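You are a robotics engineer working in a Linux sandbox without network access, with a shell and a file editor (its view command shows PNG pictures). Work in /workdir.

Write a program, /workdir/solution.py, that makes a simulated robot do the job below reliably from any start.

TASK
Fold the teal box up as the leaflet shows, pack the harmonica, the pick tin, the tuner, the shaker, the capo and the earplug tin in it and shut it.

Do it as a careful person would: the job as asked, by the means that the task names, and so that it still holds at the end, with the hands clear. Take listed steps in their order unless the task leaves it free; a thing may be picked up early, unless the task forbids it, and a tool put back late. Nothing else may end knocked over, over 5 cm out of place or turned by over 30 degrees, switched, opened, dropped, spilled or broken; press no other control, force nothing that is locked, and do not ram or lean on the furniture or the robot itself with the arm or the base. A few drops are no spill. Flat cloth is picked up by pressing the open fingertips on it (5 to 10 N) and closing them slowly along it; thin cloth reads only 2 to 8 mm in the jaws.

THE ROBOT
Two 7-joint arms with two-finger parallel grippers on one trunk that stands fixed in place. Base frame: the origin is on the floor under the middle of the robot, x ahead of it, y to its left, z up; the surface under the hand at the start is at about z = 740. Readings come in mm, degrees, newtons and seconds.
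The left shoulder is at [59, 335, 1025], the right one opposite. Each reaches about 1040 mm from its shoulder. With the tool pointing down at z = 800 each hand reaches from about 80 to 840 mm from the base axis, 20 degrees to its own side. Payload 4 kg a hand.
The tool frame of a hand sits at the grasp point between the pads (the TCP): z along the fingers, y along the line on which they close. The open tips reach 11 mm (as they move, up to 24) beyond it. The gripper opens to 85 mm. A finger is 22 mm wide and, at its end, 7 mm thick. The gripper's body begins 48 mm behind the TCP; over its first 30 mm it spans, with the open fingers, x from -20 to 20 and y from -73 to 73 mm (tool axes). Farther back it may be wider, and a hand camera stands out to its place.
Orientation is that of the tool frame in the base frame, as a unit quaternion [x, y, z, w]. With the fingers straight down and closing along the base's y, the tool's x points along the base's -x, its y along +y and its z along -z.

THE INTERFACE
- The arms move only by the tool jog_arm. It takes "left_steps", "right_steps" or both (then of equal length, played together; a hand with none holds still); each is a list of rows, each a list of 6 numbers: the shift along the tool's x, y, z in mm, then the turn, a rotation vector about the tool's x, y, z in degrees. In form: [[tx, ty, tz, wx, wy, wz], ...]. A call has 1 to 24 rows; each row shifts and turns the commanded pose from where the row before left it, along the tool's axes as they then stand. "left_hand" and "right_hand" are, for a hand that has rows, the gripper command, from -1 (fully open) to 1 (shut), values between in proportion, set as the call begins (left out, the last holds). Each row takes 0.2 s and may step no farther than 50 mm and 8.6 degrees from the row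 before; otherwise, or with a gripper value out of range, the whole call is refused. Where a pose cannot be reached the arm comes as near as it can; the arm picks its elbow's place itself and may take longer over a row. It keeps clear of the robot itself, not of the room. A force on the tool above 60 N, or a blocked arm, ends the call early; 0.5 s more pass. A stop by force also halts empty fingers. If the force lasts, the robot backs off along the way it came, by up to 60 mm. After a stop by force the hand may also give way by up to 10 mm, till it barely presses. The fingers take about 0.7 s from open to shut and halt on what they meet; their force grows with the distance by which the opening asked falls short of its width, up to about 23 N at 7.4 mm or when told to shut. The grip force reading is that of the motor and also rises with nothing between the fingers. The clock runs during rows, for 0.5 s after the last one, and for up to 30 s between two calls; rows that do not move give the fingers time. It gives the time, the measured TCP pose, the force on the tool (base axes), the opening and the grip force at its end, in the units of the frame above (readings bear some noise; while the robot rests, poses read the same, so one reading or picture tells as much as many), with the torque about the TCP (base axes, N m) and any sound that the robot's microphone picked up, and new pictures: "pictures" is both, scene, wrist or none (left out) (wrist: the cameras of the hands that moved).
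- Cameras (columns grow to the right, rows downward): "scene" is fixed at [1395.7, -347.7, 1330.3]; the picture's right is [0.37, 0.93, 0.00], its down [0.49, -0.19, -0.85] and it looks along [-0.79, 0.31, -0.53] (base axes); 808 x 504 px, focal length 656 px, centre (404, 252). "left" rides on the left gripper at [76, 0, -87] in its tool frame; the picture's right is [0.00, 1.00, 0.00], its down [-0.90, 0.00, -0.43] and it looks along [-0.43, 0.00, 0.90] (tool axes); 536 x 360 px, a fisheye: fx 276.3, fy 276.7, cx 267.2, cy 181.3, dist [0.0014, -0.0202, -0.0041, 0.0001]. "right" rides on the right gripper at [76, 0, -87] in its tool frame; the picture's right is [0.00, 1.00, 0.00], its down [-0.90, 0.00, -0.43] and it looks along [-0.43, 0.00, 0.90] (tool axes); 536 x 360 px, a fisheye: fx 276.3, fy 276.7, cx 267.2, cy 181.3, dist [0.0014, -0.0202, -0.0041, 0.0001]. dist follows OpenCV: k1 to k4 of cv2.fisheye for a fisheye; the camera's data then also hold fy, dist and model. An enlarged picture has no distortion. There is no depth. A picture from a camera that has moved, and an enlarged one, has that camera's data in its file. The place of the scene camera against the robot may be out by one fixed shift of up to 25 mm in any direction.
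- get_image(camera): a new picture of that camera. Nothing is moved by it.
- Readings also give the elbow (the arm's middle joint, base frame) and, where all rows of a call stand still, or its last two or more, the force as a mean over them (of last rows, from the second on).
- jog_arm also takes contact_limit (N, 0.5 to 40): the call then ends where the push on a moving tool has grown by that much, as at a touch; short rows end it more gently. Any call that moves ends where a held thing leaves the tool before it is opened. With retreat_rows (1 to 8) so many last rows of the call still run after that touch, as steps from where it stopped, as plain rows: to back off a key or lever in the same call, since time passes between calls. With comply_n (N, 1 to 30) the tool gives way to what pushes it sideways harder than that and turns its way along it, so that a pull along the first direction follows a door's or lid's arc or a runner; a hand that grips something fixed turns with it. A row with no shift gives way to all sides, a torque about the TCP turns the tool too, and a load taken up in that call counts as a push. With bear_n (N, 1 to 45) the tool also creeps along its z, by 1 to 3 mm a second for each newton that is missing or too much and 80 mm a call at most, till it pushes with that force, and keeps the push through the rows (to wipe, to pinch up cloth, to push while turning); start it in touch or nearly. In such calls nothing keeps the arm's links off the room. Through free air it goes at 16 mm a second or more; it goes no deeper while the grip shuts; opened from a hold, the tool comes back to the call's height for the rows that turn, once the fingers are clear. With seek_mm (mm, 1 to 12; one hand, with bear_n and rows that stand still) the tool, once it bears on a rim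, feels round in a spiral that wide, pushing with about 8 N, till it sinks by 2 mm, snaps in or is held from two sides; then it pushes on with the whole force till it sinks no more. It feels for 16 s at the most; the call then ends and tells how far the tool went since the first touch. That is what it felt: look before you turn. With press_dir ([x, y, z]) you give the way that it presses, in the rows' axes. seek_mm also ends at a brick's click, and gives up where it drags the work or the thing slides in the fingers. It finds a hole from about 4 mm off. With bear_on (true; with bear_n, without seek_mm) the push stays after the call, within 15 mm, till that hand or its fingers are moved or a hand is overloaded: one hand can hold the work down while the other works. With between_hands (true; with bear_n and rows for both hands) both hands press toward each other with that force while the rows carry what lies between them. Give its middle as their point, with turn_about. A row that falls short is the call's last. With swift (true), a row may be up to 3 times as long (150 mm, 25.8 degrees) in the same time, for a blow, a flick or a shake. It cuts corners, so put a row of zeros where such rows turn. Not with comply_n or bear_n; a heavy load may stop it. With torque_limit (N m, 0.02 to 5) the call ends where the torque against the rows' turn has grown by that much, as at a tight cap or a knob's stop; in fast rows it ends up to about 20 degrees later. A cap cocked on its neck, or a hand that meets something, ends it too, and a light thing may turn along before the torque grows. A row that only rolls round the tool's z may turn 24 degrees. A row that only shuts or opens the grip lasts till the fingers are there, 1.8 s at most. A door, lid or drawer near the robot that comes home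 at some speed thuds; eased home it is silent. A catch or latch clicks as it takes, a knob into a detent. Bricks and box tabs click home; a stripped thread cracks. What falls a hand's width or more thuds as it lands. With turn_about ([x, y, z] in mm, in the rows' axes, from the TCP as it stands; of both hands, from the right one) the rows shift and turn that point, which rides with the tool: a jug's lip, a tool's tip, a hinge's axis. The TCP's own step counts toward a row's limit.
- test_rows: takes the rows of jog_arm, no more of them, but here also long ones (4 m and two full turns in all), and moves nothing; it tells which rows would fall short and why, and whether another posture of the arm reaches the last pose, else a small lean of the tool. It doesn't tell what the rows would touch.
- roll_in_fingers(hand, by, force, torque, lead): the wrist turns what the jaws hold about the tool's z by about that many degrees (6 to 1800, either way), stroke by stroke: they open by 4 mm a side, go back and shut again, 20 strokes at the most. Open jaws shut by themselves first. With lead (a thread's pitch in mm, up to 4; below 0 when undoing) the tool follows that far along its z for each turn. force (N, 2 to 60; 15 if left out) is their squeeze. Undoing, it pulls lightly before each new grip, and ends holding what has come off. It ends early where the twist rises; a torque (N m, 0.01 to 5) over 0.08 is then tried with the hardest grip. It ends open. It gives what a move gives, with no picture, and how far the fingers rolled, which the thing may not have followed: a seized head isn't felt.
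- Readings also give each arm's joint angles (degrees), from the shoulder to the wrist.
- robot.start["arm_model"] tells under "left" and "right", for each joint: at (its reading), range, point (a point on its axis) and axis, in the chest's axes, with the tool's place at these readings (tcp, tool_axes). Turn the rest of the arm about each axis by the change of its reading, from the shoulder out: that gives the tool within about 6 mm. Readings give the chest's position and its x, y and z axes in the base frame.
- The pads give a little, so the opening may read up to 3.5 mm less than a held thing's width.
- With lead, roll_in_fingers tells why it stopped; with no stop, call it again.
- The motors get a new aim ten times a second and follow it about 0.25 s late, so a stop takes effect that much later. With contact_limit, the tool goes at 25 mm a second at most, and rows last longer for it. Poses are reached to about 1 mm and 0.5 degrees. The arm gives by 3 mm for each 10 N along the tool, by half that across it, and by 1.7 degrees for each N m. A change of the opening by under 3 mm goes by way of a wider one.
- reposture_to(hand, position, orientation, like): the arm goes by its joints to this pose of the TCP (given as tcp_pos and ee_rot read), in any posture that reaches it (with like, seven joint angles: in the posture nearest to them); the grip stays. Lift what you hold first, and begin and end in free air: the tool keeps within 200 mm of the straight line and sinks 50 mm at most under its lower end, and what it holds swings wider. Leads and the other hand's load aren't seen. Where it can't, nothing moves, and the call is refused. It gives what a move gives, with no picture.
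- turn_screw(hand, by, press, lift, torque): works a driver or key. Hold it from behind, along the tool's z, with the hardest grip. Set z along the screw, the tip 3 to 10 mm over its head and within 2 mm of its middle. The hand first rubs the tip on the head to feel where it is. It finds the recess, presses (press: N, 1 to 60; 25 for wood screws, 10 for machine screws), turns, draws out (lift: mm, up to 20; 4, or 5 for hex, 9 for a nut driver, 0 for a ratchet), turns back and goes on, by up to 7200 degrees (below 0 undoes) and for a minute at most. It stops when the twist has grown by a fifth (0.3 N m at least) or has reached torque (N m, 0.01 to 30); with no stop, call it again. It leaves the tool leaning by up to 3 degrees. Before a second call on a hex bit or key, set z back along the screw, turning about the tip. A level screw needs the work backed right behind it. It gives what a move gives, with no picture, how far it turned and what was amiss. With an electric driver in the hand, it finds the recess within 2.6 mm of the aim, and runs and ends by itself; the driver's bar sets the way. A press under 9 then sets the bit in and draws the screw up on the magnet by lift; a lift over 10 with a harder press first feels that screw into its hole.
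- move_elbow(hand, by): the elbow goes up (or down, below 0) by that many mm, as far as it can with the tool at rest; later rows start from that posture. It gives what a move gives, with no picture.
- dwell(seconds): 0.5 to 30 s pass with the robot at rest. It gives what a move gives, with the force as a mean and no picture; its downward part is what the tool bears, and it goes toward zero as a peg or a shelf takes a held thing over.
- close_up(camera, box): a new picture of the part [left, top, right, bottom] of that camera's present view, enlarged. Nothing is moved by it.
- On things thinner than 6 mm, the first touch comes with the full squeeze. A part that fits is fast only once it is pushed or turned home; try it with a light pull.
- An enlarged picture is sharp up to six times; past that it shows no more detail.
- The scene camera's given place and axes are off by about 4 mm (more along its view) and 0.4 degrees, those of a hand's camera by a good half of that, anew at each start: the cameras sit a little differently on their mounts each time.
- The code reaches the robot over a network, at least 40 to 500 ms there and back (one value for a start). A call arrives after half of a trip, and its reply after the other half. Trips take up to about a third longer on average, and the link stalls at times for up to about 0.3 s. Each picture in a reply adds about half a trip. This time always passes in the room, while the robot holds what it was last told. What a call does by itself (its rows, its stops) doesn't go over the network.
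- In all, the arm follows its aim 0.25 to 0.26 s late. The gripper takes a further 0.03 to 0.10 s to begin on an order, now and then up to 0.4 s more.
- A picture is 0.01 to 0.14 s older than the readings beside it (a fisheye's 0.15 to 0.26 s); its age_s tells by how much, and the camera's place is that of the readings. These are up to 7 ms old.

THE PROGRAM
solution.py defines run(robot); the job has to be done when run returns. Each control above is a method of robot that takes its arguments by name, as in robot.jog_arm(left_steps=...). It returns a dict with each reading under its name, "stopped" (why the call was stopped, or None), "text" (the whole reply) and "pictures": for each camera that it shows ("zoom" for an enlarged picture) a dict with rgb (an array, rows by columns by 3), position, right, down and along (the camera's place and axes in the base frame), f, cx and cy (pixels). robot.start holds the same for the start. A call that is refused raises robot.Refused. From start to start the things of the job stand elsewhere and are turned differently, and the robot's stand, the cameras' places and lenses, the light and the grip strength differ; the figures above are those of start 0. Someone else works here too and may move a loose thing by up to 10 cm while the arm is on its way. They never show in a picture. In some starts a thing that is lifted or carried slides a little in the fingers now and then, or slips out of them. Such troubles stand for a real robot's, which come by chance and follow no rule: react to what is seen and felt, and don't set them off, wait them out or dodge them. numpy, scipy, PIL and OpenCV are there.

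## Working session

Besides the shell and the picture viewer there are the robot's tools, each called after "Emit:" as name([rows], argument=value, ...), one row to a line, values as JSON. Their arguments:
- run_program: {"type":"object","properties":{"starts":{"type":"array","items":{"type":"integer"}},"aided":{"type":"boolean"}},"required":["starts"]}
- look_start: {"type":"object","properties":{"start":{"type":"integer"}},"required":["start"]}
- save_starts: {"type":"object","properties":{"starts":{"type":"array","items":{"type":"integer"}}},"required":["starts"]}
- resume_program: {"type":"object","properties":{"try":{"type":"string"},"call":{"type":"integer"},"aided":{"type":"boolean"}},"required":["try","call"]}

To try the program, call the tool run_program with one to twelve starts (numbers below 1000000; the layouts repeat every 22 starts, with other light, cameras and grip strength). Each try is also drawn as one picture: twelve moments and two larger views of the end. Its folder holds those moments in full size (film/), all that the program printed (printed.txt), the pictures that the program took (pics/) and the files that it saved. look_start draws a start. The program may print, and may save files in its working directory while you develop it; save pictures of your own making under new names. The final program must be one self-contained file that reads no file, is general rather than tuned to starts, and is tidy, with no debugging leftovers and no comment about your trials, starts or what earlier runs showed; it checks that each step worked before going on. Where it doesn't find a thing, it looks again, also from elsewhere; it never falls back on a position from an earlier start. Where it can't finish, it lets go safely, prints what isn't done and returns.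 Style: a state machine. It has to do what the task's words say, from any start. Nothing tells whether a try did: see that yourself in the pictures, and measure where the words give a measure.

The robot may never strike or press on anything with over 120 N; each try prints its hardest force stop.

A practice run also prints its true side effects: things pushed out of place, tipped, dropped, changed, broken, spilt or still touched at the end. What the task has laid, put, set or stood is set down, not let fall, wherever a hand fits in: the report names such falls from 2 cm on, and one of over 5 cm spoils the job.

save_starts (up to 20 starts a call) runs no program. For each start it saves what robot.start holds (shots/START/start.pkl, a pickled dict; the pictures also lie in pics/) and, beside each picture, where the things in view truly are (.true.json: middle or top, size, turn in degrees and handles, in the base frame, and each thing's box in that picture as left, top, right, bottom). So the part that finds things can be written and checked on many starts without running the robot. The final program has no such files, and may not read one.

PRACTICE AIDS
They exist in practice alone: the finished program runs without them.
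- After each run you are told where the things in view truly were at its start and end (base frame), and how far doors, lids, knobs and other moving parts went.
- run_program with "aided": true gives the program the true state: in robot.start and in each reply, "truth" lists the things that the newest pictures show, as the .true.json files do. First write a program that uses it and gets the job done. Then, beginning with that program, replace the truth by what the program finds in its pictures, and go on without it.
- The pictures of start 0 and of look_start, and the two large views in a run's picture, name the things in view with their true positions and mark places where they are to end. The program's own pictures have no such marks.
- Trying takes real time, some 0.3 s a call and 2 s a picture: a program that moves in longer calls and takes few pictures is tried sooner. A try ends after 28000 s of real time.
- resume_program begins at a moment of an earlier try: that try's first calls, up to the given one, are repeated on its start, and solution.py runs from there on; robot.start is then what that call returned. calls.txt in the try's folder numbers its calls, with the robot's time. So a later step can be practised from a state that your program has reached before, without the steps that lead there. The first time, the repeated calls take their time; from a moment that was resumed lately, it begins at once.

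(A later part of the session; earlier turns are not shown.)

```bash
cd /workdir && cat src/a_base.py src/b_view.py src/c_box.py
```

```text
"""Folds the teal box, packs six small things in it and shuts it.

Lengths are in mm, angles in degrees, forces in N. The box frame has its origin on the table under
the middle of the box's floor: u runs across the box, v toward the lid and w up.
"""
import itertools
import re
from collections import Counter, namedtuple

import cv2
import numpy as np
from scipy import ndimage
from scipy.spatial.transform import Rotation

TABLE = 740.0
X, Y, Z = np.eye(3)


class Failed(Exception):
    """A step did not have the effect that it should have had."""


# ---------------------------------------------------------------- geometry

def vec(*parts):
    return np.array(parts, float)


def norm(v):
    return float(np.linalg.norm(v))


def unit(v):
    return np.asarray(v, float) / norm(v)


def cos_sin(angle):
    return np.cos(np.radians(angle)), np.sin(np.radians(angle))


def wrap(angle, period=360.0):
    return (angle + period / 2) % period - period / 2


def bearing(v):
    return float(np.degrees(np.arctan2(v[1], v[0])))


def turned(rotvec):
    return Rotation.from_rotvec(rotvec, degrees=True).as_matrix()


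def rotvec_of(matrix):
    return Rotation.from_matrix(matrix).as_rotvec(degrees=True)


def pointing(heading, lean=0.0, toward=0.0):
    """Tool axes: fingers down, camera on the side `heading`, body leant over to the side `toward`."""
    return turned(turned(toward * Z) @ Y * lean) @ turned(heading * Z) @ np.diag([1.0, -1.0, -1.0])


def tip_length(opening):
    """How far the fingertips reach beyond the TCP."""
    return float(np.interp(opening, [0, 20, 43, 65, 85], [24, 23.6, 21.5, 17.3, 11]))


TIP = (0, 0, tip_length(0))
Pose = namedtuple("Pose", "place axes")


def pose_at(point, axes, part=TIP):
    """The pose of the TCP that brings `part`, a point in tool axes, to `point`."""
    return Pose(np.asarray(point, float) - axes @ vec(*part), axes)


def shifted(pose, shift):
    return Pose(pose.place + shift, pose.axes)


def rectangle(length, width):
    return np.array([(1, 1), (-1, 1), (-1, -1), (1, -1)]) * vec(length, width) / 2


def circle(diameter):
    return np.c_[cos_sin(np.arange(0, 360, 15))] * diameter / 2


def mirrored(half):
    """An outline that is symmetric in u, from its half."""
    return np.array(half + [(-u, v) for u, v in half[::-1]], float)


def laid(outline, x, y, yaw):
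    """A flat outline, turned by yaw and moved to (x, y)."""
    c, s = cos_sin(yaw)
    return np.asarray(outline, float) @ np.array([[c, s], [-s, c]]) + (x, y)


def gap_between(a, b, shifts=(0, 0)):
    """The gap between two convex outlines, below 0 if they overlap, for each shift of the first."""
    edges = np.vstack([a - np.roll(a, 1, 0), b - np.roll(b, 1, 0)])
    normals = edges[:, ::-1] * (1, -1) / np.linalg.norm(edges, axis=1, keepdims=True)
    pa, pb, moved = a @ normals.T, b @ normals.T, np.asarray(shifts) @ normals.T
    return np.maximum(pa.min(0) - pb.max(0) + moved, pb.min(0) - pa.max(0) - moved).max(-1)
# ---------------------------------------------------------------- pictures

def corners_of(*ranges):
    return np.array(list(itertools.product(*ranges)), float)


def hand_blocks(opening):
    """Blocks, in tool axes, that enclose a hand: the fingers, their links, the body and the camera."""
    half, tip = opening / 2, tip_length(opening)
    blocks = []
    for s in (1, -1):
        blocks.append(corners_of((-13, 13), (s * (half - 2), s * (half + 12)), (tip + 2, tip - 45)))
        blocks.append(np.vstack([corners_of((-20, 20), (s * (half - 2), s * (half + 30)), [tip - 38]),
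                                 corners_of((-20, 20), (0, s * 76), [-62])]))
    return blocks + [corners_of((-55, 48), (-48, 48), (-80, -330)), corners_of((0, 100), (-50, 50), (-82, -172))]


class View:
    """A picture with its camera. `mount` is the camera's offset (shift, turn) from its given place."""

    def __init__(self, picture, mount, blocks):
        self.picture, self.mount = picture, mount
        self.position = vec(*picture["position"])
        self.axes = np.array([picture[key] for key in ("right", "down", "along")], float)
        rgb = picture["rgb"].astype(np.float32)
        grey = rgb[(np.ptp(rgb, axis=2) < 0.25 * rgb.max(2)) & (rgb.max(2) > 50)]
        if len(grey) > 2000:
            rgb /= np.median(grey / grey.mean(1, keepdims=True), 0)
        self.rgb = rgb
        self.teal = (rgb[..., 1:].min(2) - rgb[..., 0]) / (rgb.max(2) + rgb[..., 0] + 12)
        self.clear = self.unhidden(blocks)
        self.cache = {}

    def unhidden(self, blocks):
        """1 where the picture shows the room, 0 where it shows the robot or lies outside the lens."""
        hidden = cv2.erode((self.picture["rgb"].max(2) < 3).astype(np.uint8), np.ones((5, 5)))
        hidden = cv2.dilate(hidden, np.ones((13, 13)))
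        for block in blocks:
            points = np.vstack([k * block[:, None] + (1 - k) * block for k in (0.25, 0.5)]).reshape(-1, 3)
            points = points[(points - self.position) @ self.axes[2] > 10]
            if len(points) > 2:
                cv2.fillConvexPoly(hidden, cv2.convexHull(self.project(points).clip(-9e3, 9e3).astype(np.int32)), 1)
        hidden[:2] = hidden[-2:] = hidden[:, :2] = hidden[:, -2:] = 1
        return 1 - hidden.astype(np.float32)

    def project(self, points):
        p = self.picture
        local = ((points - self.position) @ self.axes.T - self.mount[:3]) @ turned(self.mount[3:])
        if p.get("model") == "fisheye":
            radius = np.hypot(local[..., 0], local[..., 1]) + 1e-9
            angle = np.arctan2(radius, local[..., 2])
            scale = angle * np.polyval([*p["dist"][::-1], 1], angle ** 2) / radius
        else:
            scale = 1 / np.maximum(local[..., 2], 1)
        return local[..., :2] * scale[..., None] * (p["f"], p.get("fy", p["f"])) + (p["cx"] - 0.5, p["cy"] - 0.5)

    def scale_at(self, points):
        """Pixels per mm."""
        return self.picture["f"] / np.linalg.norm(points - self.position, axis=-1)

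    @staticmethod
    def sample(image, pixels):
        rows = pixels.reshape(-1, pixels.shape[-2], 2).astype(np.float32)
        return cv2.remap(image, rows, None, cv2.INTER_LINEAR).reshape(pixels.shape[:-1] + image.shape[2:])

    def contrast(self, blur=0.0):
        """Brightness and two colour differences, on a scale that does not depend on the light."""
        if blur not in self.cache:
            mix = np.array([[1 / 3, 1 / 3, 1 / 3], [1, -1, 0], [0.5, 0.5, -1]], np.float32)
            image = np.log(self.rgb + 12) @ mix.T
            self.cache[blur] = cv2.GaussianBlur(image, (0, 0), blur) if blur else image
        return self.cache[blur]

    def coloured(self, paint):
        """1 where the picture has the hue and the saturation of `paint`."""
        if paint not in self.cache:
            hue, saturation, value = cv2.split(cv2.cvtColor(cv2.GaussianBlur(self.rgb, (0, 0), 0.6), cv2.COLOR_RGB2HSV))
            fits = (abs(wrap(hue - paint.hue)) < paint.spread) & (value > 18)
            self.cache[paint] = (fits & (saturation > paint.palest) & (saturation <= paint.deepest)).astype(np.float32)
        return self.cache[paint]


CELL = 2.5
MAP = np.stack([*np.meshgrid(np.arange(120, 1150, CELL), np.arange(-750, 700, CELL), indexing="ij")], -1)


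def map_points(height):
    return np.dstack([MAP, np.full(MAP.shape[:2], TABLE + height)])


def from_above(views, feature, height):
    """The mean of a feature over the views, on the map of a level plane; also, where any view sees it."""
    total = seen = 0
    for view in views:
        pixels = view.project(map_points(height))
        clear = view.sample(view.clear, pixels)
        total, seen = total + clear * view.sample(feature(view), pixels), seen + clear
    return total / np.maximum(seen, 1), seen > 0.5
# ---------------------------------------------------------------- the box

CARD = 3.0
Panel = namedtuple("Panel", "parent hinge outward outline cut")


def cut_out_panels():
    """The flat blank. `cut` lists the outline's edges that are cut, the others being creases."""
    def across(parent, half, cut):
        cut = sorted({*cut, *(2 * len(half) - 2 - i for i in cut)})
        return Panel(parent, vec(0, half[0][1], 0), np.sign(half[0][1]) * Y, mirrored(half), cut)

    panels = {
        "floor": across(None, [(96.5, -71.5), (96.5, 71.5)], []),
        "front wall": across("floor", [(96.8, -71.5), (96.8, -118.7)], [0]),
        "wall top": across("front wall", [(93.5, -118.7), (93.5, -125.2)], []),
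        "inner wall": across("wall top", [(93, -125.2), (91, -170), (70, -170), (69, -173), (37, -173), (36, -170)],
                             [0, 1, 3, 5]),
        "back wall": across("floor", [(96.4, 71.5), (96.4, 118.6)], [0]),
        "lid": across("back wall", [(91.9, 118.6), (91.9, 251.6)], []),
        "flap": across("lid", [(86.8, 251.6), (75.2, 290.3)], [0, 1]),
    }
    for s, name in SIDES.items():
        for part, parent, hinge, outward, outline, cut in (
            ("side", "floor", (96.5, 0), s * X, [(96.5, -68.2), (143.4, -68.2), (143.4, 68.2), (96.5, 68.2)], [1]),
            ("front ear", name + " side", (0, -68.2), -Y,
             [(141.4, -68.2), (141.4, -109), (131.5, -127.7), (100.5, -127.7), (100.5, -68.2)], [0, 1, 2, 3]),
            ("back ear", name + " side", (0, 68.2), Y,
             [(141.4, 68.2), (141.4, 104), (131.5, 122.5), (100, 122.5), (100, 68.2)], [0, 1, 2, 3]),
            ("wing", "lid", (91.9, 0), s * X,
             [(91.9, 124.5), (103, 129), (120, 147), (130.7, 167.5), (130.7, 229.5), (91.9, 245.5)], [0, 1, 2, 3, 4]),
        ):
            panels[f"{name} {part}"] = Panel(parent, vec(s * hinge[0], hinge[1], 0), outward,
                                             np.array(outline) * (s, 1), cut)
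    return panels


def edge_samples(panel):
    """Points along a panel's cut edges, each with the direction of the edge and the way out of the panel."""
    outline = np.c_[panel.outline, np.full(len(panel.outline), CARD / 2)]
    sense = np.sign(cv2.contourArea(panel.outline.astype(np.float32), oriented=True))
    samples = []
    for i in panel.cut:
        start, run = outline[i], outline[i + 1] - outline[i]
        count = max(2, int(norm(run) / 5))
        samples += [(start + (k + 0.5) / count * run, unit(run), sense * np.cross(unit(run), Z)) for k in range(count)]
    return np.array(samples).reshape(-1, 3, 3)


SIDES = {-1: "near", 1: "far"}
PANELS = cut_out_panels()
EDGES = {name: edge_samples(panel) for name, panel in PANELS.items()}
EDGE_OWNER = np.concatenate([[name] * len(samples) for name, samples in EDGES.items()])
FLAT_OUTLINE = cv2.convexHull(np.vstack([p.outline for p in PANELS.values()]).astype(np.float32))[:, 0].astype(float)
TEAL = 0.11


class Box:
    """Where the box lies (x, y, yaw) and how far each panel is folded."""

    def __init__(self, x, y, yaw):
        self.state = dict(dict.fromkeys(PANELS, 0.0), x=x, y=y, yaw=yaw)

    def __getitem__(self, key):
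        return self.state[key]

    @property
    def place(self):
        return self["x"], self["y"], self["yaw"]

    @property
    def axes(self):
        return turned(self["yaw"] * Z)

    def point(self, local):
        return vec(self["x"], self["y"], TABLE) + np.asarray(local, float) @ self.axes.T

    def local(self, point):
        return (point - vec(self["x"], self["y"], TABLE)) @ self.axes

    def pose(self, local, axes, part=TIP):
        """The pose that brings a part of the tool to a point; the point and the axes are in the box frame."""
        return pose_at(self.point(local), self.axes @ axes, part)

    def frames(self):
        """For each panel, the turn and shift that take it from the flat blank to where it is."""
        frames = {"floor": (self.axes, self.point((0, 0, 0)))}
        for name, panel in PANELS.items():
            if panel.parent:
                axes, origin = frames[panel.parent]
                fold, hinge = turned(np.cross(panel.outward, Z) * self[name]), panel.hinge + CARD / 2 * Z
                frames[name] = (axes @ fold, origin + axes @ (hinge - fold @ hinge))
        return frames

    def edges(self):
        """Middle, direction, way out and face normal of every edge sample."""
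        parts = []
        for name, (axes, origin) in self.frames().items():
            samples = np.concatenate([EDGES[name], np.tile(Z, (len(EDGES[name]), 1, 1))], 1) @ axes.T
            samples[:, 0] += origin
            parts.append(samples)
        return np.concatenate(parts).transpose(1, 0, 2)

    def hides(self, points, eye):
        """Which of the points lie behind a panel."""
        hidden = np.zeros(len(points), bool)
        for name, (axes, origin) in self.frames().items():
            start, rays = (points - origin) @ axes - CARD / 2 * Z, (eye - points) @ axes
            rays /= np.linalg.norm(rays, axis=1, keepdims=True)
            distance = -start[:, 2] / (rays[:, 2] + 1e-9)
            hit, outline = (start + distance[:, None] * rays)[:, :2], PANELS[name].outline
            hidden |= (distance > 3) & (hit > outline.min(0) - 1).all(1) & (hit < outline.max(0) + 1).all(1)
        return hidden

    def rims(self, view, edges):
        """Where the teal faces end in a view: points, their pixels and the outward normals there."""
        middle, along, outward, normal = edges
        face = normal * np.sign(((view.position - middle) * normal).sum(1, keepdims=True))
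        points = middle + CARD / 2 * face
        pixels = view.project(points)
        across = (view.project(points + along) - pixels)[:, ::-1] * (1, -1)
        across *= np.sign((across * (view.project(points + outward - 0.2 * face) - pixels)).sum(1, keepdims=True))
        return points, pixels, across / (np.linalg.norm(across, axis=1, keepdims=True) + 1e-9)

    def find_rims(self, view, edges, span):
        """Looks for the end of the teal within `span` mm of each edge sample."""
        points, pixels, across = self.rims(view, edges)
        limit = span * view.scale_at(points) + 1
        steps = np.arange(-np.ceil(limit.max()) - 2, np.ceil(limit.max()) + 2.1, 0.5)
        line = pixels[:, None] + steps[:, None] * across[:, None]
        profile, clear = view.sample(view.teal, line), view.sample(view.clear, line)
        inside, outside, steps = profile[:, :-6], profile[:, 6:], steps[3:-3]
        drop = profile[:, 2:-4] - profile[:, 4:-2]
        fits = (inside > TEAL) & (outside < 0.6 * inside) & (abs(steps) < limit[:, None]) & (clear[:, 6:] > 0.99)
        best = np.argmax(drop * fits / (1 + (steps / limit[:, None]) ** 2), 1).clip(2, len(steps) - 3)
        rows, near = np.arange(len(points)), best[:, None] + np.arange(-2, 3)
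        weight = drop[rows[:, None], near].clip(1e-6) ** 2
        offset = (weight * steps[near]).sum(1) / weight.sum(1)
        visible = ~self.hides(points, view.position) & (view.sample(view.clear, pixels) > 0.99)
        return fits[rows, best] & visible, visible, pixels + offset[:, None] * across, across

    def fit(self, views, folds=(), spans=(8, 4, 2), calibrate=False):
        """Fits the place, the given folds and, if asked, the cameras' mounts to the edges in the views.

        Gives the share of the visible edges that were found.
        """
        unknowns = [(self.state, key, spread) for key, spread in (("x", 5), ("y", 5), ("yaw", 3))]
        unknowns += [(self.state, name, 6) for name in folds]
        if calibrate:
            for mount in {id(view.mount): view.mount for view in views}.values():
                unknowns += [(mount, i, 4 if i < 3 else 0.4) for i in range(6)]
        spreads = vec(*(spread for _, _, spread in unknowns))
        change = np.zeros(len(unknowns))
        for span in spans:
            edges = self.edges()
            found = [self.find_rims(view, edges, span) for view in views]
            lifts = [self.rims(view, edges)[0] - edges[0] for view in views]

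            def misses():
                middle = self.edges()[0]
                return np.concatenate([((target - view.project(middle + lift)) * across).sum(1)[good]
                                       for view, lift, (good, _, target, across) in zip(views, lifts, found)])

            miss, slopes = misses(), []
            for store, key, _ in unknowns:
                store[key] += 0.05
                slopes.append((miss - misses()) / 0.05)
                store[key] -= 0.05
            slopes, step = np.array(slopes), np.zeros(len(unknowns))
            for tolerance in (span, span / 2, span / 4, 0.5, 0.5):
                weighted = slopes * 0.5 / (1 + ((miss - step @ slopes) / tolerance) ** 2)
                step = np.linalg.solve(weighted @ slopes.T + np.diag(spreads ** -2.0),
                                       weighted @ miss - change / spreads ** 2)
            change += step
            for (store, key, _), amount in zip(unknowns, step):
                store[key] += amount
        return sum(good.sum() for good, *_ in found) / (sum(visible.sum() for _, visible, *_ in found) + 10)

    def measure(self, views, name, low, high, also=()):
        """Sets a fold to the angle at which its cut edges, and those of the panels `also`, show best."""
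        mine = np.isin(EDGE_OWNER, [name, *also])
        angles, scores = np.arange(low, high + 1, 1.5), []
        for angle in angles:
            self.state[name] = angle
            scores.append(self.edge_score(views, mine))
        self.state[name] = float(angles[np.argmax(scores)])
        return max(scores)

    def track(self, views, changed):
        self.fit(views, [name for name in PANELS if self[name] > 3])
        return True

    def edge_score(self, views, chosen):
        """How plainly the chosen edge samples show where they should, from 0 to 1."""
        edges, total, count = self.edges()[:, chosen], 0.0, 8.0
        for view in views:
            points, pixels, across = self.rims(view, edges)
            inside, outside = (view.sample(view.teal, pixels + k * across) for k in (-1.3, 1.3))
            weight = view.sample(view.clear, pixels) * ~self.hides(points, view.position)
            total += weight @ ((inside > TEAL) * ((inside - outside) / (0.6 * inside.clip(TEAL))).clip(0, 1))
            count += weight.sum()
        return total / count


def find_blank(views):
    """Matches the flat blank's shape to the teal on the table. Gives the box, or None."""
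    teal, seen = from_above(views, lambda view: (view.teal > TEAL).astype(np.float32), CARD)
    evidence = np.pad(((2 * teal - 1) * seen)[::2, ::2].astype(np.float32), 66)
    best = (0.0, None)
    for yaw in range(-180, 180, 3):
        shape = np.zeros((133, 133), np.float32)
        for panel in PANELS.values():
            cv2.fillPoly(shape, [np.rint(laid(panel.outline, 0, 0, yaw)[:, ::-1] / (2 * CELL) + 66).astype(np.int32)], 1)
        pattern = 2 * shape - cv2.dilate(shape, np.ones((7, 7)))
        match = cv2.matchTemplate(evidence, pattern, cv2.TM_CCORR) / abs(pattern).sum()
        i, j = np.unravel_index(match.argmax(), match.shape)
        if match[i, j] > best[0]:
            best = (match[i, j], Box(*MAP[2 * i, 2 * j], float(yaw)))
    return best[1] if best[0] > 0.5 else None
```

```bash
cd /workdir && cat src/d_things.py src/e_arm.py src/f_plan.py
```

```text
# ---------------------------------------------------------------- the things and the table

Paint = namedtuple("Paint", "hue spread palest deepest")
Kind = namedtuple("Kind", "size corner paint")
KINDS = {
    "harmonica": Kind((100, 27, 20), 4, Paint(18, 20, 0.2, 0.7)),
    "pick tin": Kind((56, 34, 17), 4, Paint(2, 12, 0.5, 1)),
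    "tuner": Kind((48, 38, 22), 1, Paint(49, 9, 0.6, 1)),
    "shaker": Kind((60, 32, 21), 7, Paint(30, 10, 0.3, 0.78)),
    "capo": Kind((74, 30, 19), 1, Paint(122, 28, 0.22, 1)),
    "earplug tin": Kind((39, 39, 19), 1, Paint(222, 16, 0.22, 1)),
}


class Thing:
    """A thing to pack. `size` is its length, width and height as it lies, `foot` its height over the table."""

    def __init__(self, name, place, size=None, foot=0.0):
        self.name, self.kind, self.foot = name, KINDS[name], foot
        self.place, self.size = vec(*place), size or self.kind.size
        self.score = 0.0

    @property
    def round(self):
        return self.size[0] == self.size[1]

    @property
    def seen(self):
        return self.score > (0.28 if self.name == "harmonica" else 0.43)

    @property
    def middle(self):
        return vec(*self.place[:2], TABLE + self.foot + self.size[2] / 2)

    def outline(self, place=None):
        shape = circle(self.size[0]) if self.round else rectangle(*self.size[:2])
        return laid(shape, *(self.place if place is None else place))

    def hull(self, yaw):
        """Points that span the thing's body, from its middle."""
        size, corner = vec(*self.size), self.kind.corner
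        if self.kind.size[0] == self.kind.size[1]:
            ring = circle(size[0])
            points = np.vstack([np.insert(ring, size.argmin(), end * size.min() / 2, axis=1) for end in (-1, 1)])
        else:
            points = np.vstack([corners_of(*[(-1, 1)] * 3) * (size / 2 - 0.6 * corner * (1 - axis)) for axis in (X, Y, Z)])
        return points @ turned(yaw * Z).T

    def rim(self, view, yaw, count=48):
        """Points around the thing's silhouette in a view, from its middle, and the outward normals there."""
        hull = self.hull(yaw)
        pixels = view.project(self.middle + hull)
        order = cv2.convexHull(pixels.astype(np.float32), returnPoints=False)[:, 0]
        following = np.roll(order, -1)
        runs = pixels[following] - pixels[order]
        lengths = np.linalg.norm(runs, axis=1) + 1e-9
        along = (np.arange(count) + 0.5) / count * lengths.sum()
        edge = np.searchsorted(lengths.cumsum(), along)
        left = ((lengths.cumsum()[edge] - along) / lengths[edge])[:, None]
        normals = (runs[:, ::-1] * (1, -1) / lengths[:, None])[edge]
        return left * hull[order[edge]] + (1 - left) * hull[following[edge]], normals

    def match(self, views, shifts, yaw, slack):
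        """How well edges and colour fit the silhouette, within `slack` mm, for each shift of the thing."""
        total, count = 0.0, 6.0
        for view in views:
            points, normals = self.rim(view, yaw)
            pixels = view.project(self.middle + shifts[:, None] + points)
            scale = view.scale_at(self.middle)
            narrow, wide = normals * max(0.8, slack * scale), normals * max(1.3, (slack + 1) * scale)
            step = np.linalg.norm(view.sample(view.contrast(0.6), pixels + narrow)
                                  - view.sample(view.contrast(0.6), pixels - narrow), axis=-1)
            painted = view.coloured(self.kind.paint)
            colour = view.sample(painted, pixels - wide) - view.sample(painted, pixels + wide)
            card = view.sample(view.teal, pixels - 2 * wide) > TEAL
            card = card * (1 - view.sample(painted, pixels - 2 * wide))
            clear = view.sample(view.clear, pixels)
            total = total + (clear * (0.65 * step ** 2 / (step ** 2 + 0.02) + 0.35 * colour - 0.6 * card)).sum(1)
            count = count + (0.9 * clear + 0.1 * (clear.max() > 0)).sum(1)
        return total / count

    def fit(self, views, reach, swing=90.0):
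        """Moves the thing, by `reach` and `swing` at most, to where the views show it."""
        pitch, turn = min(4.0, reach / 2), min(9.0, swing / 2)
        while pitch > 0.3:
            steps = np.arange(-reach, reach + 0.01, pitch)
            shifts = corners_of(steps, steps, [0])
            yaws = self.place[2] + (vec(0) if self.round else np.arange(-swing, swing + 0.01, turn))
            scores = np.array([self.match(views, shifts, yaw, 0.7 * pitch) for yaw in yaws])
            i, j = np.unravel_index(scores.argmax(), scores.shape)
            self.place, self.score = vec(*(self.place[:2] + shifts[j, :2]), wrap(yaws[i], 180)), float(scores[i, j])
            reach, swing, pitch, turn = 1.5 * pitch, 1.5 * turn, pitch / 2, turn / 2
        return self


def edginess(view):
    """1 at sharp edges away from the card and from anything brightly painted."""
    step = np.linalg.norm(cv2.morphologyEx(view.contrast(0.6), cv2.MORPH_GRADIENT, np.ones((3, 3))), axis=2)
    painted = (view.teal > TEAL) + sum(view.coloured(KINDS[name].paint) for name in ("pick tin", "tuner", "capo"))
    return (step > 0.25) * (cv2.blur(painted, (7, 7)) < 0.06).astype(np.float32)


def find_thing(name, views, allowed, last=None):
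    """Looks for a thing where it was last and wherever the map `allowed` is set. Gives it, or None."""
    kind = KINDS[name]
    colour, _ = from_above(views, lambda view: view.coloured(kind.paint), kind.size[2] / 2)
    if name == "harmonica":
        edges, _ = from_above(views, edginess, kind.size[2] / 2)
        heat = ndimage.gaussian_filter(edges * (0.3 + colour) * allowed, 24 / CELL)
    else:
        heat = ndimage.gaussian_filter(colour * allowed, 12 / CELL)
    peaks = np.argwhere((heat == ndimage.maximum_filter(heat, 11)) & (heat > max(0.01, 0.4 * heat.max())))
    peaks = sorted(map(tuple, peaks), key=lambda peak: -heat[peak])[:3]
    spots = [MAP[peak] for peak in peaks] + ([last.place[:2]] if last else [])
    fits = [Thing(name, (*spot, 0)).fit(views, 4 * (kind.size[0] // 12)) for spot in spots]
    return max((thing for thing in fits if thing.seen), key=lambda thing: thing.score, default=None)


class Table:
    """The free part of the table around the blank, bounded by the table's edges and the leaflet's foot."""

    def __init__(self, views, box):
        self.origin = vec(box["x"], box["y"])
        self.borders = []
        votes = [self.edge_votes(view) for view in views]
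        found, seen = (sum(vote[i] for vote in votes) for i in (0, 1))
        strength = found / (seen + 150)
        strength = np.where(np.sum([vote[0] > 15 for vote in votes], 0) > 1, strength, 0)
        peaks = np.argwhere((strength > 0.13) & (strength == ndimage.maximum_filter(strength, 9, mode="wrap")))
        for angle, ring in sorted(peaks.tolist(), key=lambda peak: peak[1]):
            normal, rival = vec(*cos_sin(angle)), strength[abs(wrap(np.arange(360) - angle)) < 45].max()
            if (ring * CELL > 70 and strength[angle, ring] > 0.65 * rival
                    and all(normal @ other < 0.7 for other, _ in self.borders)):
                self.borders.append((normal, ring * CELL))

    def edge_votes(self, view):
        """For each line (direction, distance from the blank): how much of it is an edge, and how much is seen."""
        points = map_points(0)
        pixels = view.project(points)
        card = cv2.dilate((view.teal > TEAL).astype(np.float32), np.ones((7, 7)))
        usable = (view.sample(view.clear * (1 - card), pixels) > 0.99) & (view.scale_at(points) > 0.3)
        usable = ndimage.binary_erosion(usable, iterations=3) & (np.linalg.norm(MAP - self.origin, axis=2) < 560)
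        image = view.sample(view.contrast(), pixels)
        dx, dy = (ndimage.gaussian_filter(image, (1.3, 1.3, 0), order)[usable] for order in ((1, 0, 0), (0, 1, 0)))
        xx, yy, xy = (dx * dx).sum(1), (dy * dy).sum(1), (dx * dy).sum(1)
        facing = np.degrees(np.arctan2(2 * xy, xx - yy)) / 2
        power = np.hypot(xx - yy, 2 * xy)
        weight = power / (power + 0.025 ** 2)
        spots = MAP[usable] - self.origin
        found, seen = np.zeros((2, 360, 226))
        for angle in range(360):
            along = abs(wrap(facing - angle, 180)) < 10
            for tally, chosen, weights in ((found, spots[along], weight[along]), (seen, spots[::13], None)):
                rings = np.rint(chosen @ cos_sin(angle) / CELL).clip(0).astype(int)
                tally[angle] = np.bincount(rings, weights, 226)
        return ndimage.uniform_filter1d(found, 3), 13 * ndimage.uniform_filter1d(seen, 9)

    def margin(self, points):
        """How far inside the borders the points (x, y) lie."""
        return np.min([distance - (points - self.origin) @ normal for normal, distance in self.borders], 0)
# ---------------------------------------------------------------- arms

MAX_ROWS = 24
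WRIST = 310.0                   # from the wrist's centre to the TCP
REACH = (290.0, 712.0)          # workable distances from the shoulder to the wrist's centre


class Arm:
    """One arm. `aim` is the pose that it was last told to take."""

    def __init__(self, robot, readings, name):
        self.robot, self.readings, self.name = robot, readings, name
        self.side = 1 if name == "left" else -1
        self.shoulder = vec(59, 335 * self.side, 1025)
        self.aim = self.pose
        self.taken_at = None    # the pose in which it took the thing that it holds

    @property
    def pose(self):
        axes = Rotation.from_quat(self.readings[self.name + "_ee_rot"]).as_matrix()
        return Pose(vec(*self.readings[self.name + "_tcp_pos"]), axes)

    @property
    def force(self):
        return vec(*self.readings[self.name + "_contact_force"])

    @property
    def opening(self):
        return self.readings[self.name + "_gripper_width"]

    def call(self, control, **arguments):
        reply = getattr(self.robot, control)(**arguments)
        self.readings.update(reply)
        return reply

    def sync(self):
        self.aim = self.pose

    def stretch(self, pose):
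        return norm(pose.place - WRIST * pose.axes[:, 2] - self.shoulder)

    def split(self, pose):
        """A pose's lean (a rotation vector) and heading, the latter within the last joint's range."""
        across = np.cross(-Z, pose.axes[:, 2])
        lean = across / max(norm(across), 1e-9) * np.degrees(np.arctan2(norm(across), -pose.axes[2, 2]))
        outward = bearing(pose.place - self.shoulder)
        return lean, outward + wrap(bearing(turned(-lean) @ pose.axes[:, 0]) - outward)

    def twist(self, pose):
        return abs(self.split(pose)[1] - bearing(pose.place - self.shoulder))

    def reaches(self, pose):
        return REACH[0] < self.stretch(pose) < REACH[1] and self.twist(pose) < 135

    def divide(self, poses, step, turn):
        """The way through the poses, in steps of one row each."""
        way = []
        for start, end in zip([self.aim, *poses], poses):
            shift, spin = end.place - start.place, rotvec_of(start.axes.T @ end.axes)
            count = max(1, int(np.ceil(max(norm(shift) / step, norm(spin) / turn))))
            way += [Pose(start.place + k * shift, start.axes @ turned(k * spin)) for k in np.arange(1, count + 1) / count]
        return way

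    def rows_for(self, way):
        rows = [np.r_[(end.place - start.place) @ start.axes, rotvec_of(start.axes.T @ end.axes)].tolist()
                for start, end in zip([self.aim, *way], way)]
        self.aim = way[-1]
        return {self.name + "_steps": rows}

    def follow(self, poses, step=45, turn=8, opening=None, wait=0.0, **options):
        """Goes through the poses and waits there. Tells whether a contact limit ended the move.

        Card that slides between the fingers is reported as a lost load; that does not end the move.
        """
        way = self.divide(poses, step, turn) + [[self.aim, *poses][-1]] * round(wait / 0.2)
        if opening is not None:
            options[self.name + "_hand"] = float(np.clip(1 - opening / 42.5, -1, 1))
        slips = 0
        while way and slips < 12:
            stopped = self.call("jog_arm", **self.rows_for(way[:MAX_ROWS]), **options)["stopped"]
            if not stopped:
                way = way[MAX_ROWS:]
                continue
            self.sync()
            row = re.search(r"row (\d+).*held thing", stopped)
            if row and not self.taken_at:
                way, slips = way[min(int(row[1]), len(way)) - 1:], slips + 1
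            elif "contact_limit" in options and not row:
                return True
            else:
                raise Failed(f"the {self.name} hand {stopped}")
        return False

    def shift(self, by, **options):
        return self.follow([shifted(self.aim, by)], **options)

    def grip(self, opening):
        self.follow([], opening=opening, wait=0.2)

    def settle(self, pose, within=0.7):
        """Goes to a pose in free air and takes out what the arm falls short by."""
        self.follow([pose], wait=0.2)
        for _ in range(2):
            self.sync()
            if norm(self.aim.place - pose.place) < within:
                break
            self.follow([pose], wait=0.2)
        self.sync()

    def travel(self, pose, height=110, via=(), step=45, **options):
        """Goes up, over the points `via` and down to a pose, with the TCP at least `height` over the table."""
        self.sync()
        stops = np.array([vec(*p[:2], max(p[2], TABLE + height)) for p in (self.aim.place, *via, pose.place)])
        marks = np.r_[0, (np.linalg.norm(np.diff(stops, axis=0), axis=1) + 0.01).cumsum()]
        (lean0, heading0), (lean1, heading1) = self.split(self.aim), self.split(pose)
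        count = int(max(marks[-1] / step, np.hypot(norm(lean1 - lean0), heading1 - heading0) / 7.5)) + 1
        way = [Pose(vec(*(np.interp(k * marks[-1], marks, column) for column in stops.T)),
                    turned(lean0 + k * (lean1 - lean0)) @ pointing(heading0 + k * (heading1 - heading0)))
               for k in np.linspace(0, 1, count + 1)]
        self.follow(way + [pose], step, wait=0.2, **options)
        if norm(self.pose.place - pose.place) > 12:
            raise Failed(f"the {self.name} hand fell short of its aim")

    def reposture(self, pose):
        """Goes to a pose with the elbow up and the last joint near the middle of its range."""
        swing = -self.side * bearing(pose.place - self.shoulder)
        self.call("reposture_to", hand=self.name, position=pose.place.tolist(),
                  orientation=Rotation.from_matrix(pose.axes).as_quat().tolist(), like=[swing, 25, 0, 80, 0, 60, 0])
        self.sync()

    def press(self, force, direction, poses=(), **options):
        """Pushes in a direction (base axes) with a set force, while going through the poses."""
        along = (self.aim.axes.T @ unit(direction)).tolist()
        return self.follow(poses, bear_n=force, press_dir=along, **options)

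    def plumb(self):
        """The way to push for a force straight down: the arm gives more across itself than along."""
        return unit(-Z + 0.33 * unit((self.shoulder - self.aim.place) * (1, 1, 0)))


def move_together(ways, **options):
    """Moves both hands at once. `ways` gives each arm as many poses, a short step apart."""
    one, other = ways
    reply = one.call("jog_arm", **one.rows_for(ways[one]), **other.rows_for(ways[other]), **options)
    for arm in ways:
        arm.sync()
    if reply["stopped"]:
        raise Failed(f"the hands {reply['stopped']}")
# ---------------------------------------------------------------- where things go

WORK_ZONE = mirrored([(40, -215), (160, -135), (185, -20), (178, 215), (95, 300), (20, 330)])
FOOTING = mirrored([(10, -135), (110, -85), (175, 10), (170, 230), (90, 305), (10, 348)])
WRIST_SPOTS = {"left": [(160, 195), (138, 112), (-174, 195)], "right": [(172, 10), (-140, -115)]}
GRID = MAP[::2, ::2]
INSIDE = laid(rectangle(190, 130), 0, 1.5, 0)
SLOTS = {                       # u, v and turn of each thing, in an order that leaves room for the fingers
    "capo": (-10.8, -32.4, 0),
    "pick tin": (57.4, -22.5, 90),
    "harmonica": (-65.5, 1.0, 90),
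    "earplug tin": (59.5, 29.6, 90),
    "shaker": (-22.8, 17.5, 90),
    "tuner": (16.8, 20.5, 90),
}


def choose_place(table, things, arms):
    """Where to fold the box: on the free table, within reach of both hands, with few things in the way."""
    options = []
    for yaw in range(-60, 61, 5):
        room = table.margin(GRID[..., None, :] + laid(FOOTING, 0, 0, yaw)).min(-1)
        for arm in arms:
            wrists = GRID[..., None, :] + laid(WRIST_SPOTS[arm.name], 0, 0, yaw)
            stretch = np.linalg.norm(wrists - arm.shoulder[:2], axis=-1)
            room = np.minimum(room, np.minimum(REACH[1] - stretch.max(-1), stretch.min(-1) - REACH[0]))
        crowd = sum(gap_between(laid(WORK_ZONE, 0, 0, yaw), thing.outline(), GRID) < 0 for thing in things)
        cost = 10 * (-room).clip(0) - 0.5 * room.clip(0, 12) + 6 * crowd + abs(yaw) + 0.1 * abs(GRID[..., 0] - 530)
        options.append((cost.min(), (*GRID.reshape(-1, 2)[cost.argmin()], yaw)))
    return vec(*min(options)[1])


def lengthwise(thing):
    return thing.name == "tuner"


def grip_width(thing):
    return thing.size[0 if lengthwise(thing) else 1]


def grip_turn(thing):
    """The hand's heading, taken from the thing's long axis."""
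    return 90 * lengthwise(thing)


def finger_outline(thing, place, play):
    """What the fingers cover when they stand around a thing with that much play."""
    return laid(rectangle(24, grip_width(thing) + play + 12), *place[:2], place[2] + grip_turn(thing))


def grip_pose(arm, thing, place, foot):
    """The hand upright around a thing, with the wrist turned the shorter way."""
    outward = bearing(place[:2] - arm.shoulder[:2])
    heading = outward + wrap(place[2] + grip_turn(thing) - outward, 180)
    return pose_at(vec(*place[:2], TABLE + foot + 4.5), pointing(heading), (0, 0, tip_length(grip_width(thing))))


def clearance(outline, obstacles, shifts=(0, 0)):
    return np.min([gap_between(outline, obstacle, shifts) for obstacle in obstacles], 0)


def within_reach(arm, spots):
    stretch = np.linalg.norm(spots - arm.shoulder[:2], axis=-1)
    return (stretch > REACH[0] + 15) & (stretch < REACH[1] - 20)


def plan_stroke(thing, obstacles, table, arms):
    """The next straight stroke that slides a thing, around the obstacles, to where it can be picked up."""
    room = np.minimum(clearance(rectangle(1, 1), obstacles, GRID), table.margin(GRID) - 15)
    radius = np.hypot(*thing.size[:2]) / 2
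    goal = (room > max(radius, 42) + 8) & np.any([within_reach(arm, GRID) for arm in arms], 0)
    toll = 0.3 * (radius + 6 - room).clip(0)
    to_go = np.where(goal, 0.0, 1e4)
    for _ in range(130):
        nearer = ndimage.grey_erosion(to_go, structure=-np.hypot(*np.mgrid[-1:2, -1:2]))
        to_go = np.minimum(to_go, nearer + toll)
    strokes = np.vstack([laid(circle(2 * length), 0, 0, turn) for length in range(15, 111, 5) for turn in (0, 7.5)])
    cells = (thing.place[:2] + np.linspace(0, 1, 12)[:, None, None] * strokes - GRID[0, 0]) / (2 * CELL)
    tolls, rest = (ndimage.map_coordinates(chart, cells.transpose(2, 0, 1), order=1, mode="nearest")
                   for chart in (toll, to_go))
    return strokes[np.argmin(np.linalg.norm(strokes, axis=1) / (2 * CELL) * (0.8 + tolls.mean(0)) + rest[-1])]
```

```bash
cd /workdir && cat src/g_cell.py src/h_find.py src/i_handle.py
```

```text
# ---------------------------------------------------------------- the robot at its table

Hold = namedtuple("Hold", "hand point axes force")


class Cell:
    """The robot and what it knows of the table, the box and the things."""

    def __init__(self, robot):
        self.robot, self.readings = robot, dict(robot.start)
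        self.arms = self.left, self.right = [Arm(robot, self.readings, name) for name in ("left", "right")]
        self.mounts = {camera: np.zeros(6) for camera in ("left", "right", "scene")}
        self.scene = self.box = self.table = None
        self.place = None       # where the box is to be folded
        self.holding = None     # how a hand now holds the box down
        self.things, self.packed = {}, set()

    def other(self, arm):
        return self.left if arm is self.right else self.right

    def view(self, camera, frame=None):
        """A new picture, or an enlarged part of one, with the hands masked out."""
        if frame is None:
            picture = self.robot.get_image(camera=camera)["pictures"][camera]
        else:
            picture = self.robot.close_up(camera=camera, box=frame)["pictures"]["zoom"]
        blocks = [arm.pose.place + block @ arm.pose.axes.T for arm in self.arms
                  for block in hand_blocks(arm.opening)[:4 if arm.name == camera else None]]
        return View(picture, self.mounts[camera], blocks)

    def scene_view(self, points):
        """The part of the scene camera's view that holds the points."""
        pixels = self.scene.project(points).clip(0, self.scene.rgb.shape[1::-1])
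        frame = np.r_[pixels.min(0), pixels.max(0)].astype(int).tolist()
        return self.view("scene", frame if np.ptp(pixels, axis=0).min() > 30 else None)

    def look(self, *changed):
        """Brings the box's place and folds up to date; the folds `changed` may have moved far."""
        views = [self.scene_view(self.box.point(corners_of((-150, 150), (-180, 300), (0, 70))))]
        views += [self.view(arm.name) for arm in self.arms]
        if not self.box.track(views, changed):
            raise Failed("the box is not where it was")
        return views

    @property
    def midline(self):
        return 0.0 if self.place is None else self.place[1] + 60

    def rest(self, arm):
        """Takes a hand out of the other one's way."""
        pose = Pose(vec(330, self.midline - 50 + 310 * arm.side, TABLE + 350), pointing(0, 10, 180))
        if norm(arm.pose.place - pose.place) > 20:
            arm.travel(pose, 150)

    def approach(self, arm, point, axes, part=TIP, **options):
        """Brings a hand to a point in the box frame, around the hand that holds the box."""
        start, via = self.box.local(arm.pose.place), []
        if self.holding and abs(start[0] - point[0]) > 70:
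            lane = self.holding.point[1] + 115 * arm.side
            via = [self.box.point((u, lane, 0)) for u, v, _ in (start, point) if (lane - v) * arm.side > 0]
        arm.travel(self.box.pose(point, axes, part), via=via, **options)

    def trace(self, arm, points, axes, part=TIP, step=12, **options):
        """Leads a part of the hand through points in the box frame."""
        return arm.follow([self.box.pose(point, axes, part) for point in points], step, **options)

    def descend(self, arm, point, axes, part=TIP):
        """Comes down on a free spot beside the box, feeling for anything that lies there."""
        self.approach(arm, (*point[:2], max(point[2], 28)), axes, part, opening=0)
        if point[2] < 24 and self.trace(arm, [point], axes, part, contact_limit=6):
            raise Failed("something lies where the fingers have to go")

    def hold(self, hold):
        """Pins the box down with one hand. Gives the other hand."""
        arm = getattr(self, hold.hand)
        if self.holding is not hold:
            self.release()
            away = min(hold.point[1] - 190 * arm.side, 285)
            self.approach(self.other(arm), (0, away, 120), pointing(0), opening=0)
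            self.approach(arm, hold.point + 25 * Z, hold.axes, opening=0)
            arm.settle(self.box.pose(hold.point + 6 * Z, hold.axes), within=1.5)
            arm.press(hold.force, arm.plumb() + 0.17 * (hold.point[2] > CARD) * self.box.axes @ Y, wait=1.2, bear_on=True)
            arm.sync()
            self.holding = hold
            if arm.force[2] < 0.5 * hold.force:
                raise Failed(f"the {arm.name} hand does not bear on the box")
            self.look()
        return self.other(arm)

    def release(self):
        if self.holding:
            arm, self.holding = getattr(self, self.holding.hand), None
            arm.sync()
            arm.shift(-25 * arm.plumb(), step=8)
            arm.shift(50 * Z)

    def let_go(self):
        """Sets down what is carried and lifts both hands clear, the one that holds the box last."""
        for arm in sorted(self.arms, key=lambda arm: bool(self.holding) and self.holding.hand == arm.name):
            pose, arm.taken_at = arm.taken_at, None
            if pose and arm.opening > 10:
                arm.travel(shifted(pose, 25 * Z), step=25)
                arm.follow([pose], contact_limit=10)
            arm.sync()
            if self.holding and self.holding.hand == arm.name:
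                self.release()
            if arm.aim.place[2] < TABLE + 200:
                if 4 < arm.opening < 70:
                    arm.grip(arm.opening + 10)
                arm.shift(-40 * arm.aim.axes[:, 2], step=10)
                arm.shift(130 * Z, step=25)
# ---------------------------------------------------------------- finding the box and the things

STATIONS = [(430, 170, 390, 10), (680, 150, 390, 32), (560, 130, 300, 5), (340, 150, 300, 0)]  # x, y, height, lean


def tour(cell):
    """Looks over the table from one station after the other, giving all the views so far at each."""
    views = []
    for x, y, height, lean in STATIONS:
        for arm in sorted(cell.arms, key=lambda arm: -arm.side * (arm.pose.place[1] - cell.midline)):
            place = vec(x, cell.midline - lean + arm.side * y, TABLE + height)
            arm.travel(Pose(place, pointing(0, lean, 180)), 280, opening=85)
        if not views:
            cell.scene = cell.view("scene")
        views = (views or [cell.scene]) + [cell.view(arm.name) for arm in cell.arms]
        yield views


def calibrate(cell, views):
    """Fits the cameras' mounts to the flat blank, seen by each hand from three sides."""
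    x, y, _ = cell.box.place
    views = list(views)
    for arm in cell.arms:
        cell.rest(cell.other(arm))
        for heading, height in ((-80, 170), (0, 260), (80, 170)):
            arm.travel(Pose(vec(min(x, 600) - 20, y + 50, TABLE + height), pointing(heading, 15, 180)), 150)
            views.append(cell.view(arm.name))
    if cell.box.fit(views, spans=(12, 8, 4, 2, 2), calibrate=True) < 0.6:
        raise Failed("the blank's edges do not fit the pictures")


def spot_things(cell, views):
    """Finds the things that are not packed yet. Tells whether the views show them all."""
    allowed, missing = cell.table.margin(MAP) > 8, False
    for name in sorted(KINDS, key=lambda name: name == "harmonica"):
        if name not in cell.packed:
            thing = find_thing(name, views, allowed, cell.things.get(name))
            if not thing:
                missing = True
                continue
            cell.things[name] = thing
        thing = cell.things[name]
        allowed = allowed & (gap_between(rectangle(1, 1), thing.outline(), MAP) > 4)
    return not missing


def survey(cell):
    for arm in cell.arms[::-1]:
        arm.sync()
        arm.shift((TABLE + 380 - arm.aim.place[2]) * Z)
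        arm.reposture(Pose(vec(430, 170 * arm.side, TABLE + 390), pointing(0, 10, 180)))
    for views in itertools.islice(tour(cell), 1, None):
        cell.box = find_blank(views[1:])
        if cell.box:
            cell.box.fit(views[1:], spans=(14, 8, 4))
            cell.box.fit(views, spans=(24, 12, 8, 4), calibrate=True)
            cell.table = Table(views, cell.box)
            if len(cell.table.borders) >= 3 and spot_things(cell, views):
                cell.place = choose_place(cell.table, cell.things.values(), cell.arms)
                return calibrate(cell, views)
    raise Failed("the blank, the table's edges or some of the things are not to be seen")


def look_again(cell):
    for views in tour(cell):
        if cell.box.track(views, list(PANELS)[1:]) and spot_things(cell, views):
            return
    raise Failed("the box or some of the things are not to be seen")
# ---------------------------------------------------------------- moving the things

CARRY = 92                      # the TCP's height at which a held thing passes over the box's walls


def in_box(cell, thing):
    return cell.box["front wall"] > 80 and gap_between(laid(INSIDE, *cell.box.place), thing.outline()) < -12


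def obstacles_for(cell, thing, inside=False):
    """The outlines that a thing and the fingers around it have to keep clear of."""
    if inside:
        parts = [laid(rectangle(*size), u, v, 0) for size, u, v in (
            ((20, 170), 102, 0), ((20, 170), -102, 0), ((220, 20), 0, -71), ((220, 20), 0, 74))]
    elif cell.box["front wall"] > 80:
        parts = [mirrored([(118, -93), (118, 295)])]
    else:
        parts = [FLAT_OUTLINE * (0.85, 0.9)]
    others = [other.outline() for other in cell.things.values() if other.name != thing.name]
    return others + [laid(part, *cell.box.place) for part in parts]


def plan_grasp(cell, thing, arms):
    """The hand, pose and opening that take a thing from above with room for the fingers, or None."""
    inside = in_box(cell, thing)
    obstacles, options = obstacles_for(cell, thing, inside), []
    for arm, yaw, play in itertools.product(arms, range(0, 180, 15) if thing.round else thing.place[2:], (24, 14, 8)):
        place = vec(*thing.place[:2], yaw)
        pose, gap = grip_pose(arm, thing, place, CARD * inside), clearance(finger_outline(thing, place, play), obstacles)
        if gap > -1 and arm.reaches(pose):
            merit = play + min(gap, 8) - abs(arm.stretch(pose) - 430) / 60 - arm.twist(pose) / 60
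            options.append((merit, (arm, pose, grip_width(thing) + play)))
    return max(options, key=lambda option: option[0], default=(0, None))[1]


def recheck(cell, arm, thing, reach=12, swing=18):
    """Looks at a thing from the hand over it. Gives how far it lies from where it was thought to be."""
    before, views = thing.place, [cell.view(arm.name)]
    if not thing.fit(views, reach, swing).seen or norm(thing.place[:2] - before[:2]) > reach:
        arm.shift(-110 * arm.aim.axes[:, 2], wait=0.4)
        around = vec(*before[:2], TABLE) + corners_of((-160, 160), (-160, 160), [0])
        allowed = (np.linalg.norm(MAP - before[:2], axis=2) < 170) & (cell.table.margin(MAP) > 8)
        found = find_thing(thing.name, [cell.view(arm.name), cell.scene_view(around)], allowed, thing)
        if not found:
            raise Failed(f"the {thing.name} is not where it was")
        thing.place, thing.size = found.place, found.size
        return np.inf
    return norm(thing.place[:2] - before[:2]) + 0.5 * abs(wrap(thing.place[2] - before[2], 180))


def slide(cell, thing):
    """Slides a thing one stroke nearer to where it can be picked up, with the shut fingers on its top."""
    stroke = np.r_[plan_stroke(thing, obstacles_for(cell, thing, in_box(cell, thing)), cell.table, cell.arms), 0]

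    def touch(arm, lean):
        outward = bearing(thing.middle - arm.shoulder)
        top = thing.middle + thing.size[2] / 2 * Z - 2 * unit(stroke)
        return pose_at(top, pointing(outward, lean, outward + 180), (-11, 0, TIP[2]))

    arms = sorted(cell.arms, key=lambda arm: norm(thing.middle + stroke / 2 - arm.shoulder))
    ways = [(arm, lean) for lean in range(10, 71, 5) for arm in arms
            if arm.reaches(touch(arm, lean)) and arm.reaches(shifted(touch(arm, lean), stroke))]
    if not ways:
        raise Failed(f"the {thing.name} is out of reach")
    arm, lean = ways[0]
    cell.rest(cell.other(arm))
    arm.travel(shifted(touch(arm, lean), 45 * Z), travel_height(arm, thing), opening=70)
    if recheck(cell, arm, thing, 16, 45) < 30:
        arm.follow([shifted(touch(arm, lean), 20 * Z)], wait=0.4)
        if recheck(cell, arm, thing) < 8:
            arm.follow([shifted(touch(arm, lean), 6 * Z)], step=4, opening=0)
            arm.press(6, arm.plumb(), wait=1.0)
            arm.press(6, arm.plumb(), [shifted(arm.aim, stroke)], step=7)
            arm.sync()
            arm.shift(30 * Z, step=15)
            thing.place = thing.place + stroke


def travel_height(arm, thing):
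    return 60 if norm((arm.pose.place - thing.middle)[:2]) < 50 else 130


def pick_up(cell, thing, arms):
    """Takes a thing off the table, first sliding it to a better spot if need be. Gives the hand."""
    for _ in range(12):
        grasp = plan_grasp(cell, thing, arms)
        if not grasp:
            slide(cell, thing)
            arms = cell.arms
            continue
        arm, pose, opening = grasp
        cell.rest(cell.other(arm))
        arm.travel(shifted(pose, 60 * Z), travel_height(arm, thing), opening=opening)
        if recheck(cell, arm, thing, 16, 45) > 30 or not (grasp := plan_grasp(cell, thing, [arm])):
            continue
        arm.follow([shifted(grasp[1], (thing.size[2] + 4) * Z)], step=20, opening=grasp[2], wait=0.4)
        if recheck(cell, arm, thing) > 6 or not (grasp := plan_grasp(cell, thing, [arm])):
            continue
        pose = grasp[1]
        arm.sync()
        if not arm.follow([shifted(pose, thing.size[2] * Z), pose], contact_limit=8):
            arm.grip(0)
            if -5 < arm.opening - grip_width(thing) < 3:
                arm.taken_at = pose
                arm.shift(12 * Z, step=6)
                return arm
            arm.grip(grasp[2])
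        arm.shift(60 * Z, step=20)
    raise Failed(f"the {thing.name} could not be picked up")


def set_down(cell, arm, thing, place, foot):
    """Carries the held thing to a place, allowing for how it sits in the fingers, and lets go once it stands."""
    pose = grip_pose(arm, thing, place, foot)
    arm.travel(shifted(pose, 26 * Z), CARRY if foot else 65, step=25)
    held = Thing(thing.name, (*arm.pose.place[:2], place[2]), thing.size, foot + 26).fit([cell.view(arm.name)], 12, 2)
    if arm.opening < grip_width(thing) - 6:
        raise Failed(f"the {thing.name} slipped out of the fingers")
    if held.seen:
        pose = shifted(pose, -pose.axes[:, 0] * ((held.middle - arm.pose.place) @ pose.axes[:, 0]))
    arm.sync()
    arm.follow([shifted(pose, 24 * Z), shifted(pose, -1.5 * Z)], contact_limit=10)
    if arm.pose.place[2] > pose.place[2] + 13:
        raise Failed(f"the {thing.name} met something on its way down")
    arm.taken_at = None
    arm.grip(grip_width(thing) + 7)
    thing.place, thing.foot = place, foot
    arm.follow([shifted(pose, 30 * Z), shifted(pose, 75 * Z)], step=15)
    arm.shift(25 * Z, opening=70, wait=0.4)
    if recheck(cell, arm, thing) > 12:
        raise Failed(f"the {thing.name} did not stay where it was put")


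def sweep(cell):
    """The outlines that the blank covers on its way to where it is folded, and the zone of that work."""
    start = vec(*cell.box.place)
    way = [laid(FLAT_OUTLINE, *(start + k * (cell.place - start))) for k in (0.25, 0.5, 0.75)]
    return way + [laid(WORK_ZONE, *cell.place)]


def parking_place(cell, arm, thing):
    """The nearest place out of the way where this hand can put a thing down, with its cost."""
    others = [other.outline() for other in cell.things.values() if other is not thing]
    keep_off, options = sweep(cell) + [laid(FLAT_OUTLINE, *cell.box.place)], []
    spots = GRID[within_reach(arm, GRID) & (cell.table.margin(GRID) > 25) & (cell.table.margin(GRID + (0, 55)) > 0)]
    for yaw in range(0, 180, 15):
        outline = thing.outline((0, 0, yaw))
        lack = ((20 - cell.table.margin(spots[:, None] + outline).min(1)).clip(0)
                + (8 - clearance(outline, keep_off, spots)).clip(0) + (26 - clearance(outline, others, spots)).clip(0))
        cost = np.linalg.norm(spots - thing.place[:2], axis=1) + 0.3 * abs(wrap(yaw - thing.place[2], 180)) + 40 * lack
        options.append((cost.min(), (*spots[cost.argmin()], yaw)))
    return min(options)


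def make_room(cell):
    for _ in range(2 * len(KINDS)):
        in_the_way = [thing for thing in cell.things.values() if clearance(thing.outline(), sweep(cell)) < 0]
        if not in_the_way:
            return
        moves = [(parking_place(cell, arm, thing)[0] + 0.1 * norm(thing.middle - arm.shoulder)
                  + 1000 * (not plan_grasp(cell, thing, [arm])), thing, arm)
                 for thing in in_the_way for arm in cell.arms]
        _, thing, arm = min(moves, key=lambda move: move[0])
        arm = pick_up(cell, thing, [arm])
        set_down(cell, arm, thing, vec(*parking_place(cell, arm, thing)[1]), 0)
    raise Failed("things still lie in the way")


def free_slot(cell, thing):
    """The thing's own place in the box or, if something lies there, the nearest free one."""
    u, v, turn = SLOTS[thing.name]
    shifts = corners_of(range(-150, 151, 2), range(-100, 101, 2))
    shifts = shifts[(abs(shifts + (u, v)) < (75, 45)).all(1)]
    spots, obstacles, options = laid(shifts + (u, v), *cell.box.place), obstacles_for(cell, thing, True), []
    for extra in (0, 90):
        place = (0, 0, cell.box["yaw"] + turn + extra)
        gap = np.minimum(clearance(thing.outline(place), obstacles, spots) - 2,
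                         clearance(finger_outline(thing, place, 6), obstacles, spots))
        cost = np.linalg.norm(shifts, axis=1) + extra / 3 + 5 * (-gap).clip(0) ** 2
        options.append((cost.min(), gap[cost.argmin()], (*spots[cost.argmin()], place[2])))
    _, gap, place = min(options)
    if gap < -3:
        raise Failed(f"there is no room in the box for the {thing.name}")
    return vec(*place)


def pack(cell):
    cell.release()
    for name in SLOTS:
        if name not in cell.packed:
            thing = cell.things[name]
            arm = pick_up(cell, thing, cell.arms)
            arm.travel(shifted(grip_pose(arm, thing, free_slot(cell, thing), CARD), 60 * Z), CARRY, step=25)
            cell.look()
            set_down(cell, arm, thing, free_slot(cell, thing), CARD)
            cell.packed.add(name)
    cell.rest(cell.left)
    cell.approach(cell.right, (-60, 0, 120), pointing(0), opening=85)
    views = [cell.view("right")]
    cell.packed = {name for name, thing in cell.things.items() if thing.fit(views, 8, 9).seen and in_box(cell, thing)}
    if len(cell.packed) < len(KINDS):
        raise Failed("not to be seen in the box: " + ", ".join(KINDS.keys() - cell.packed))
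```

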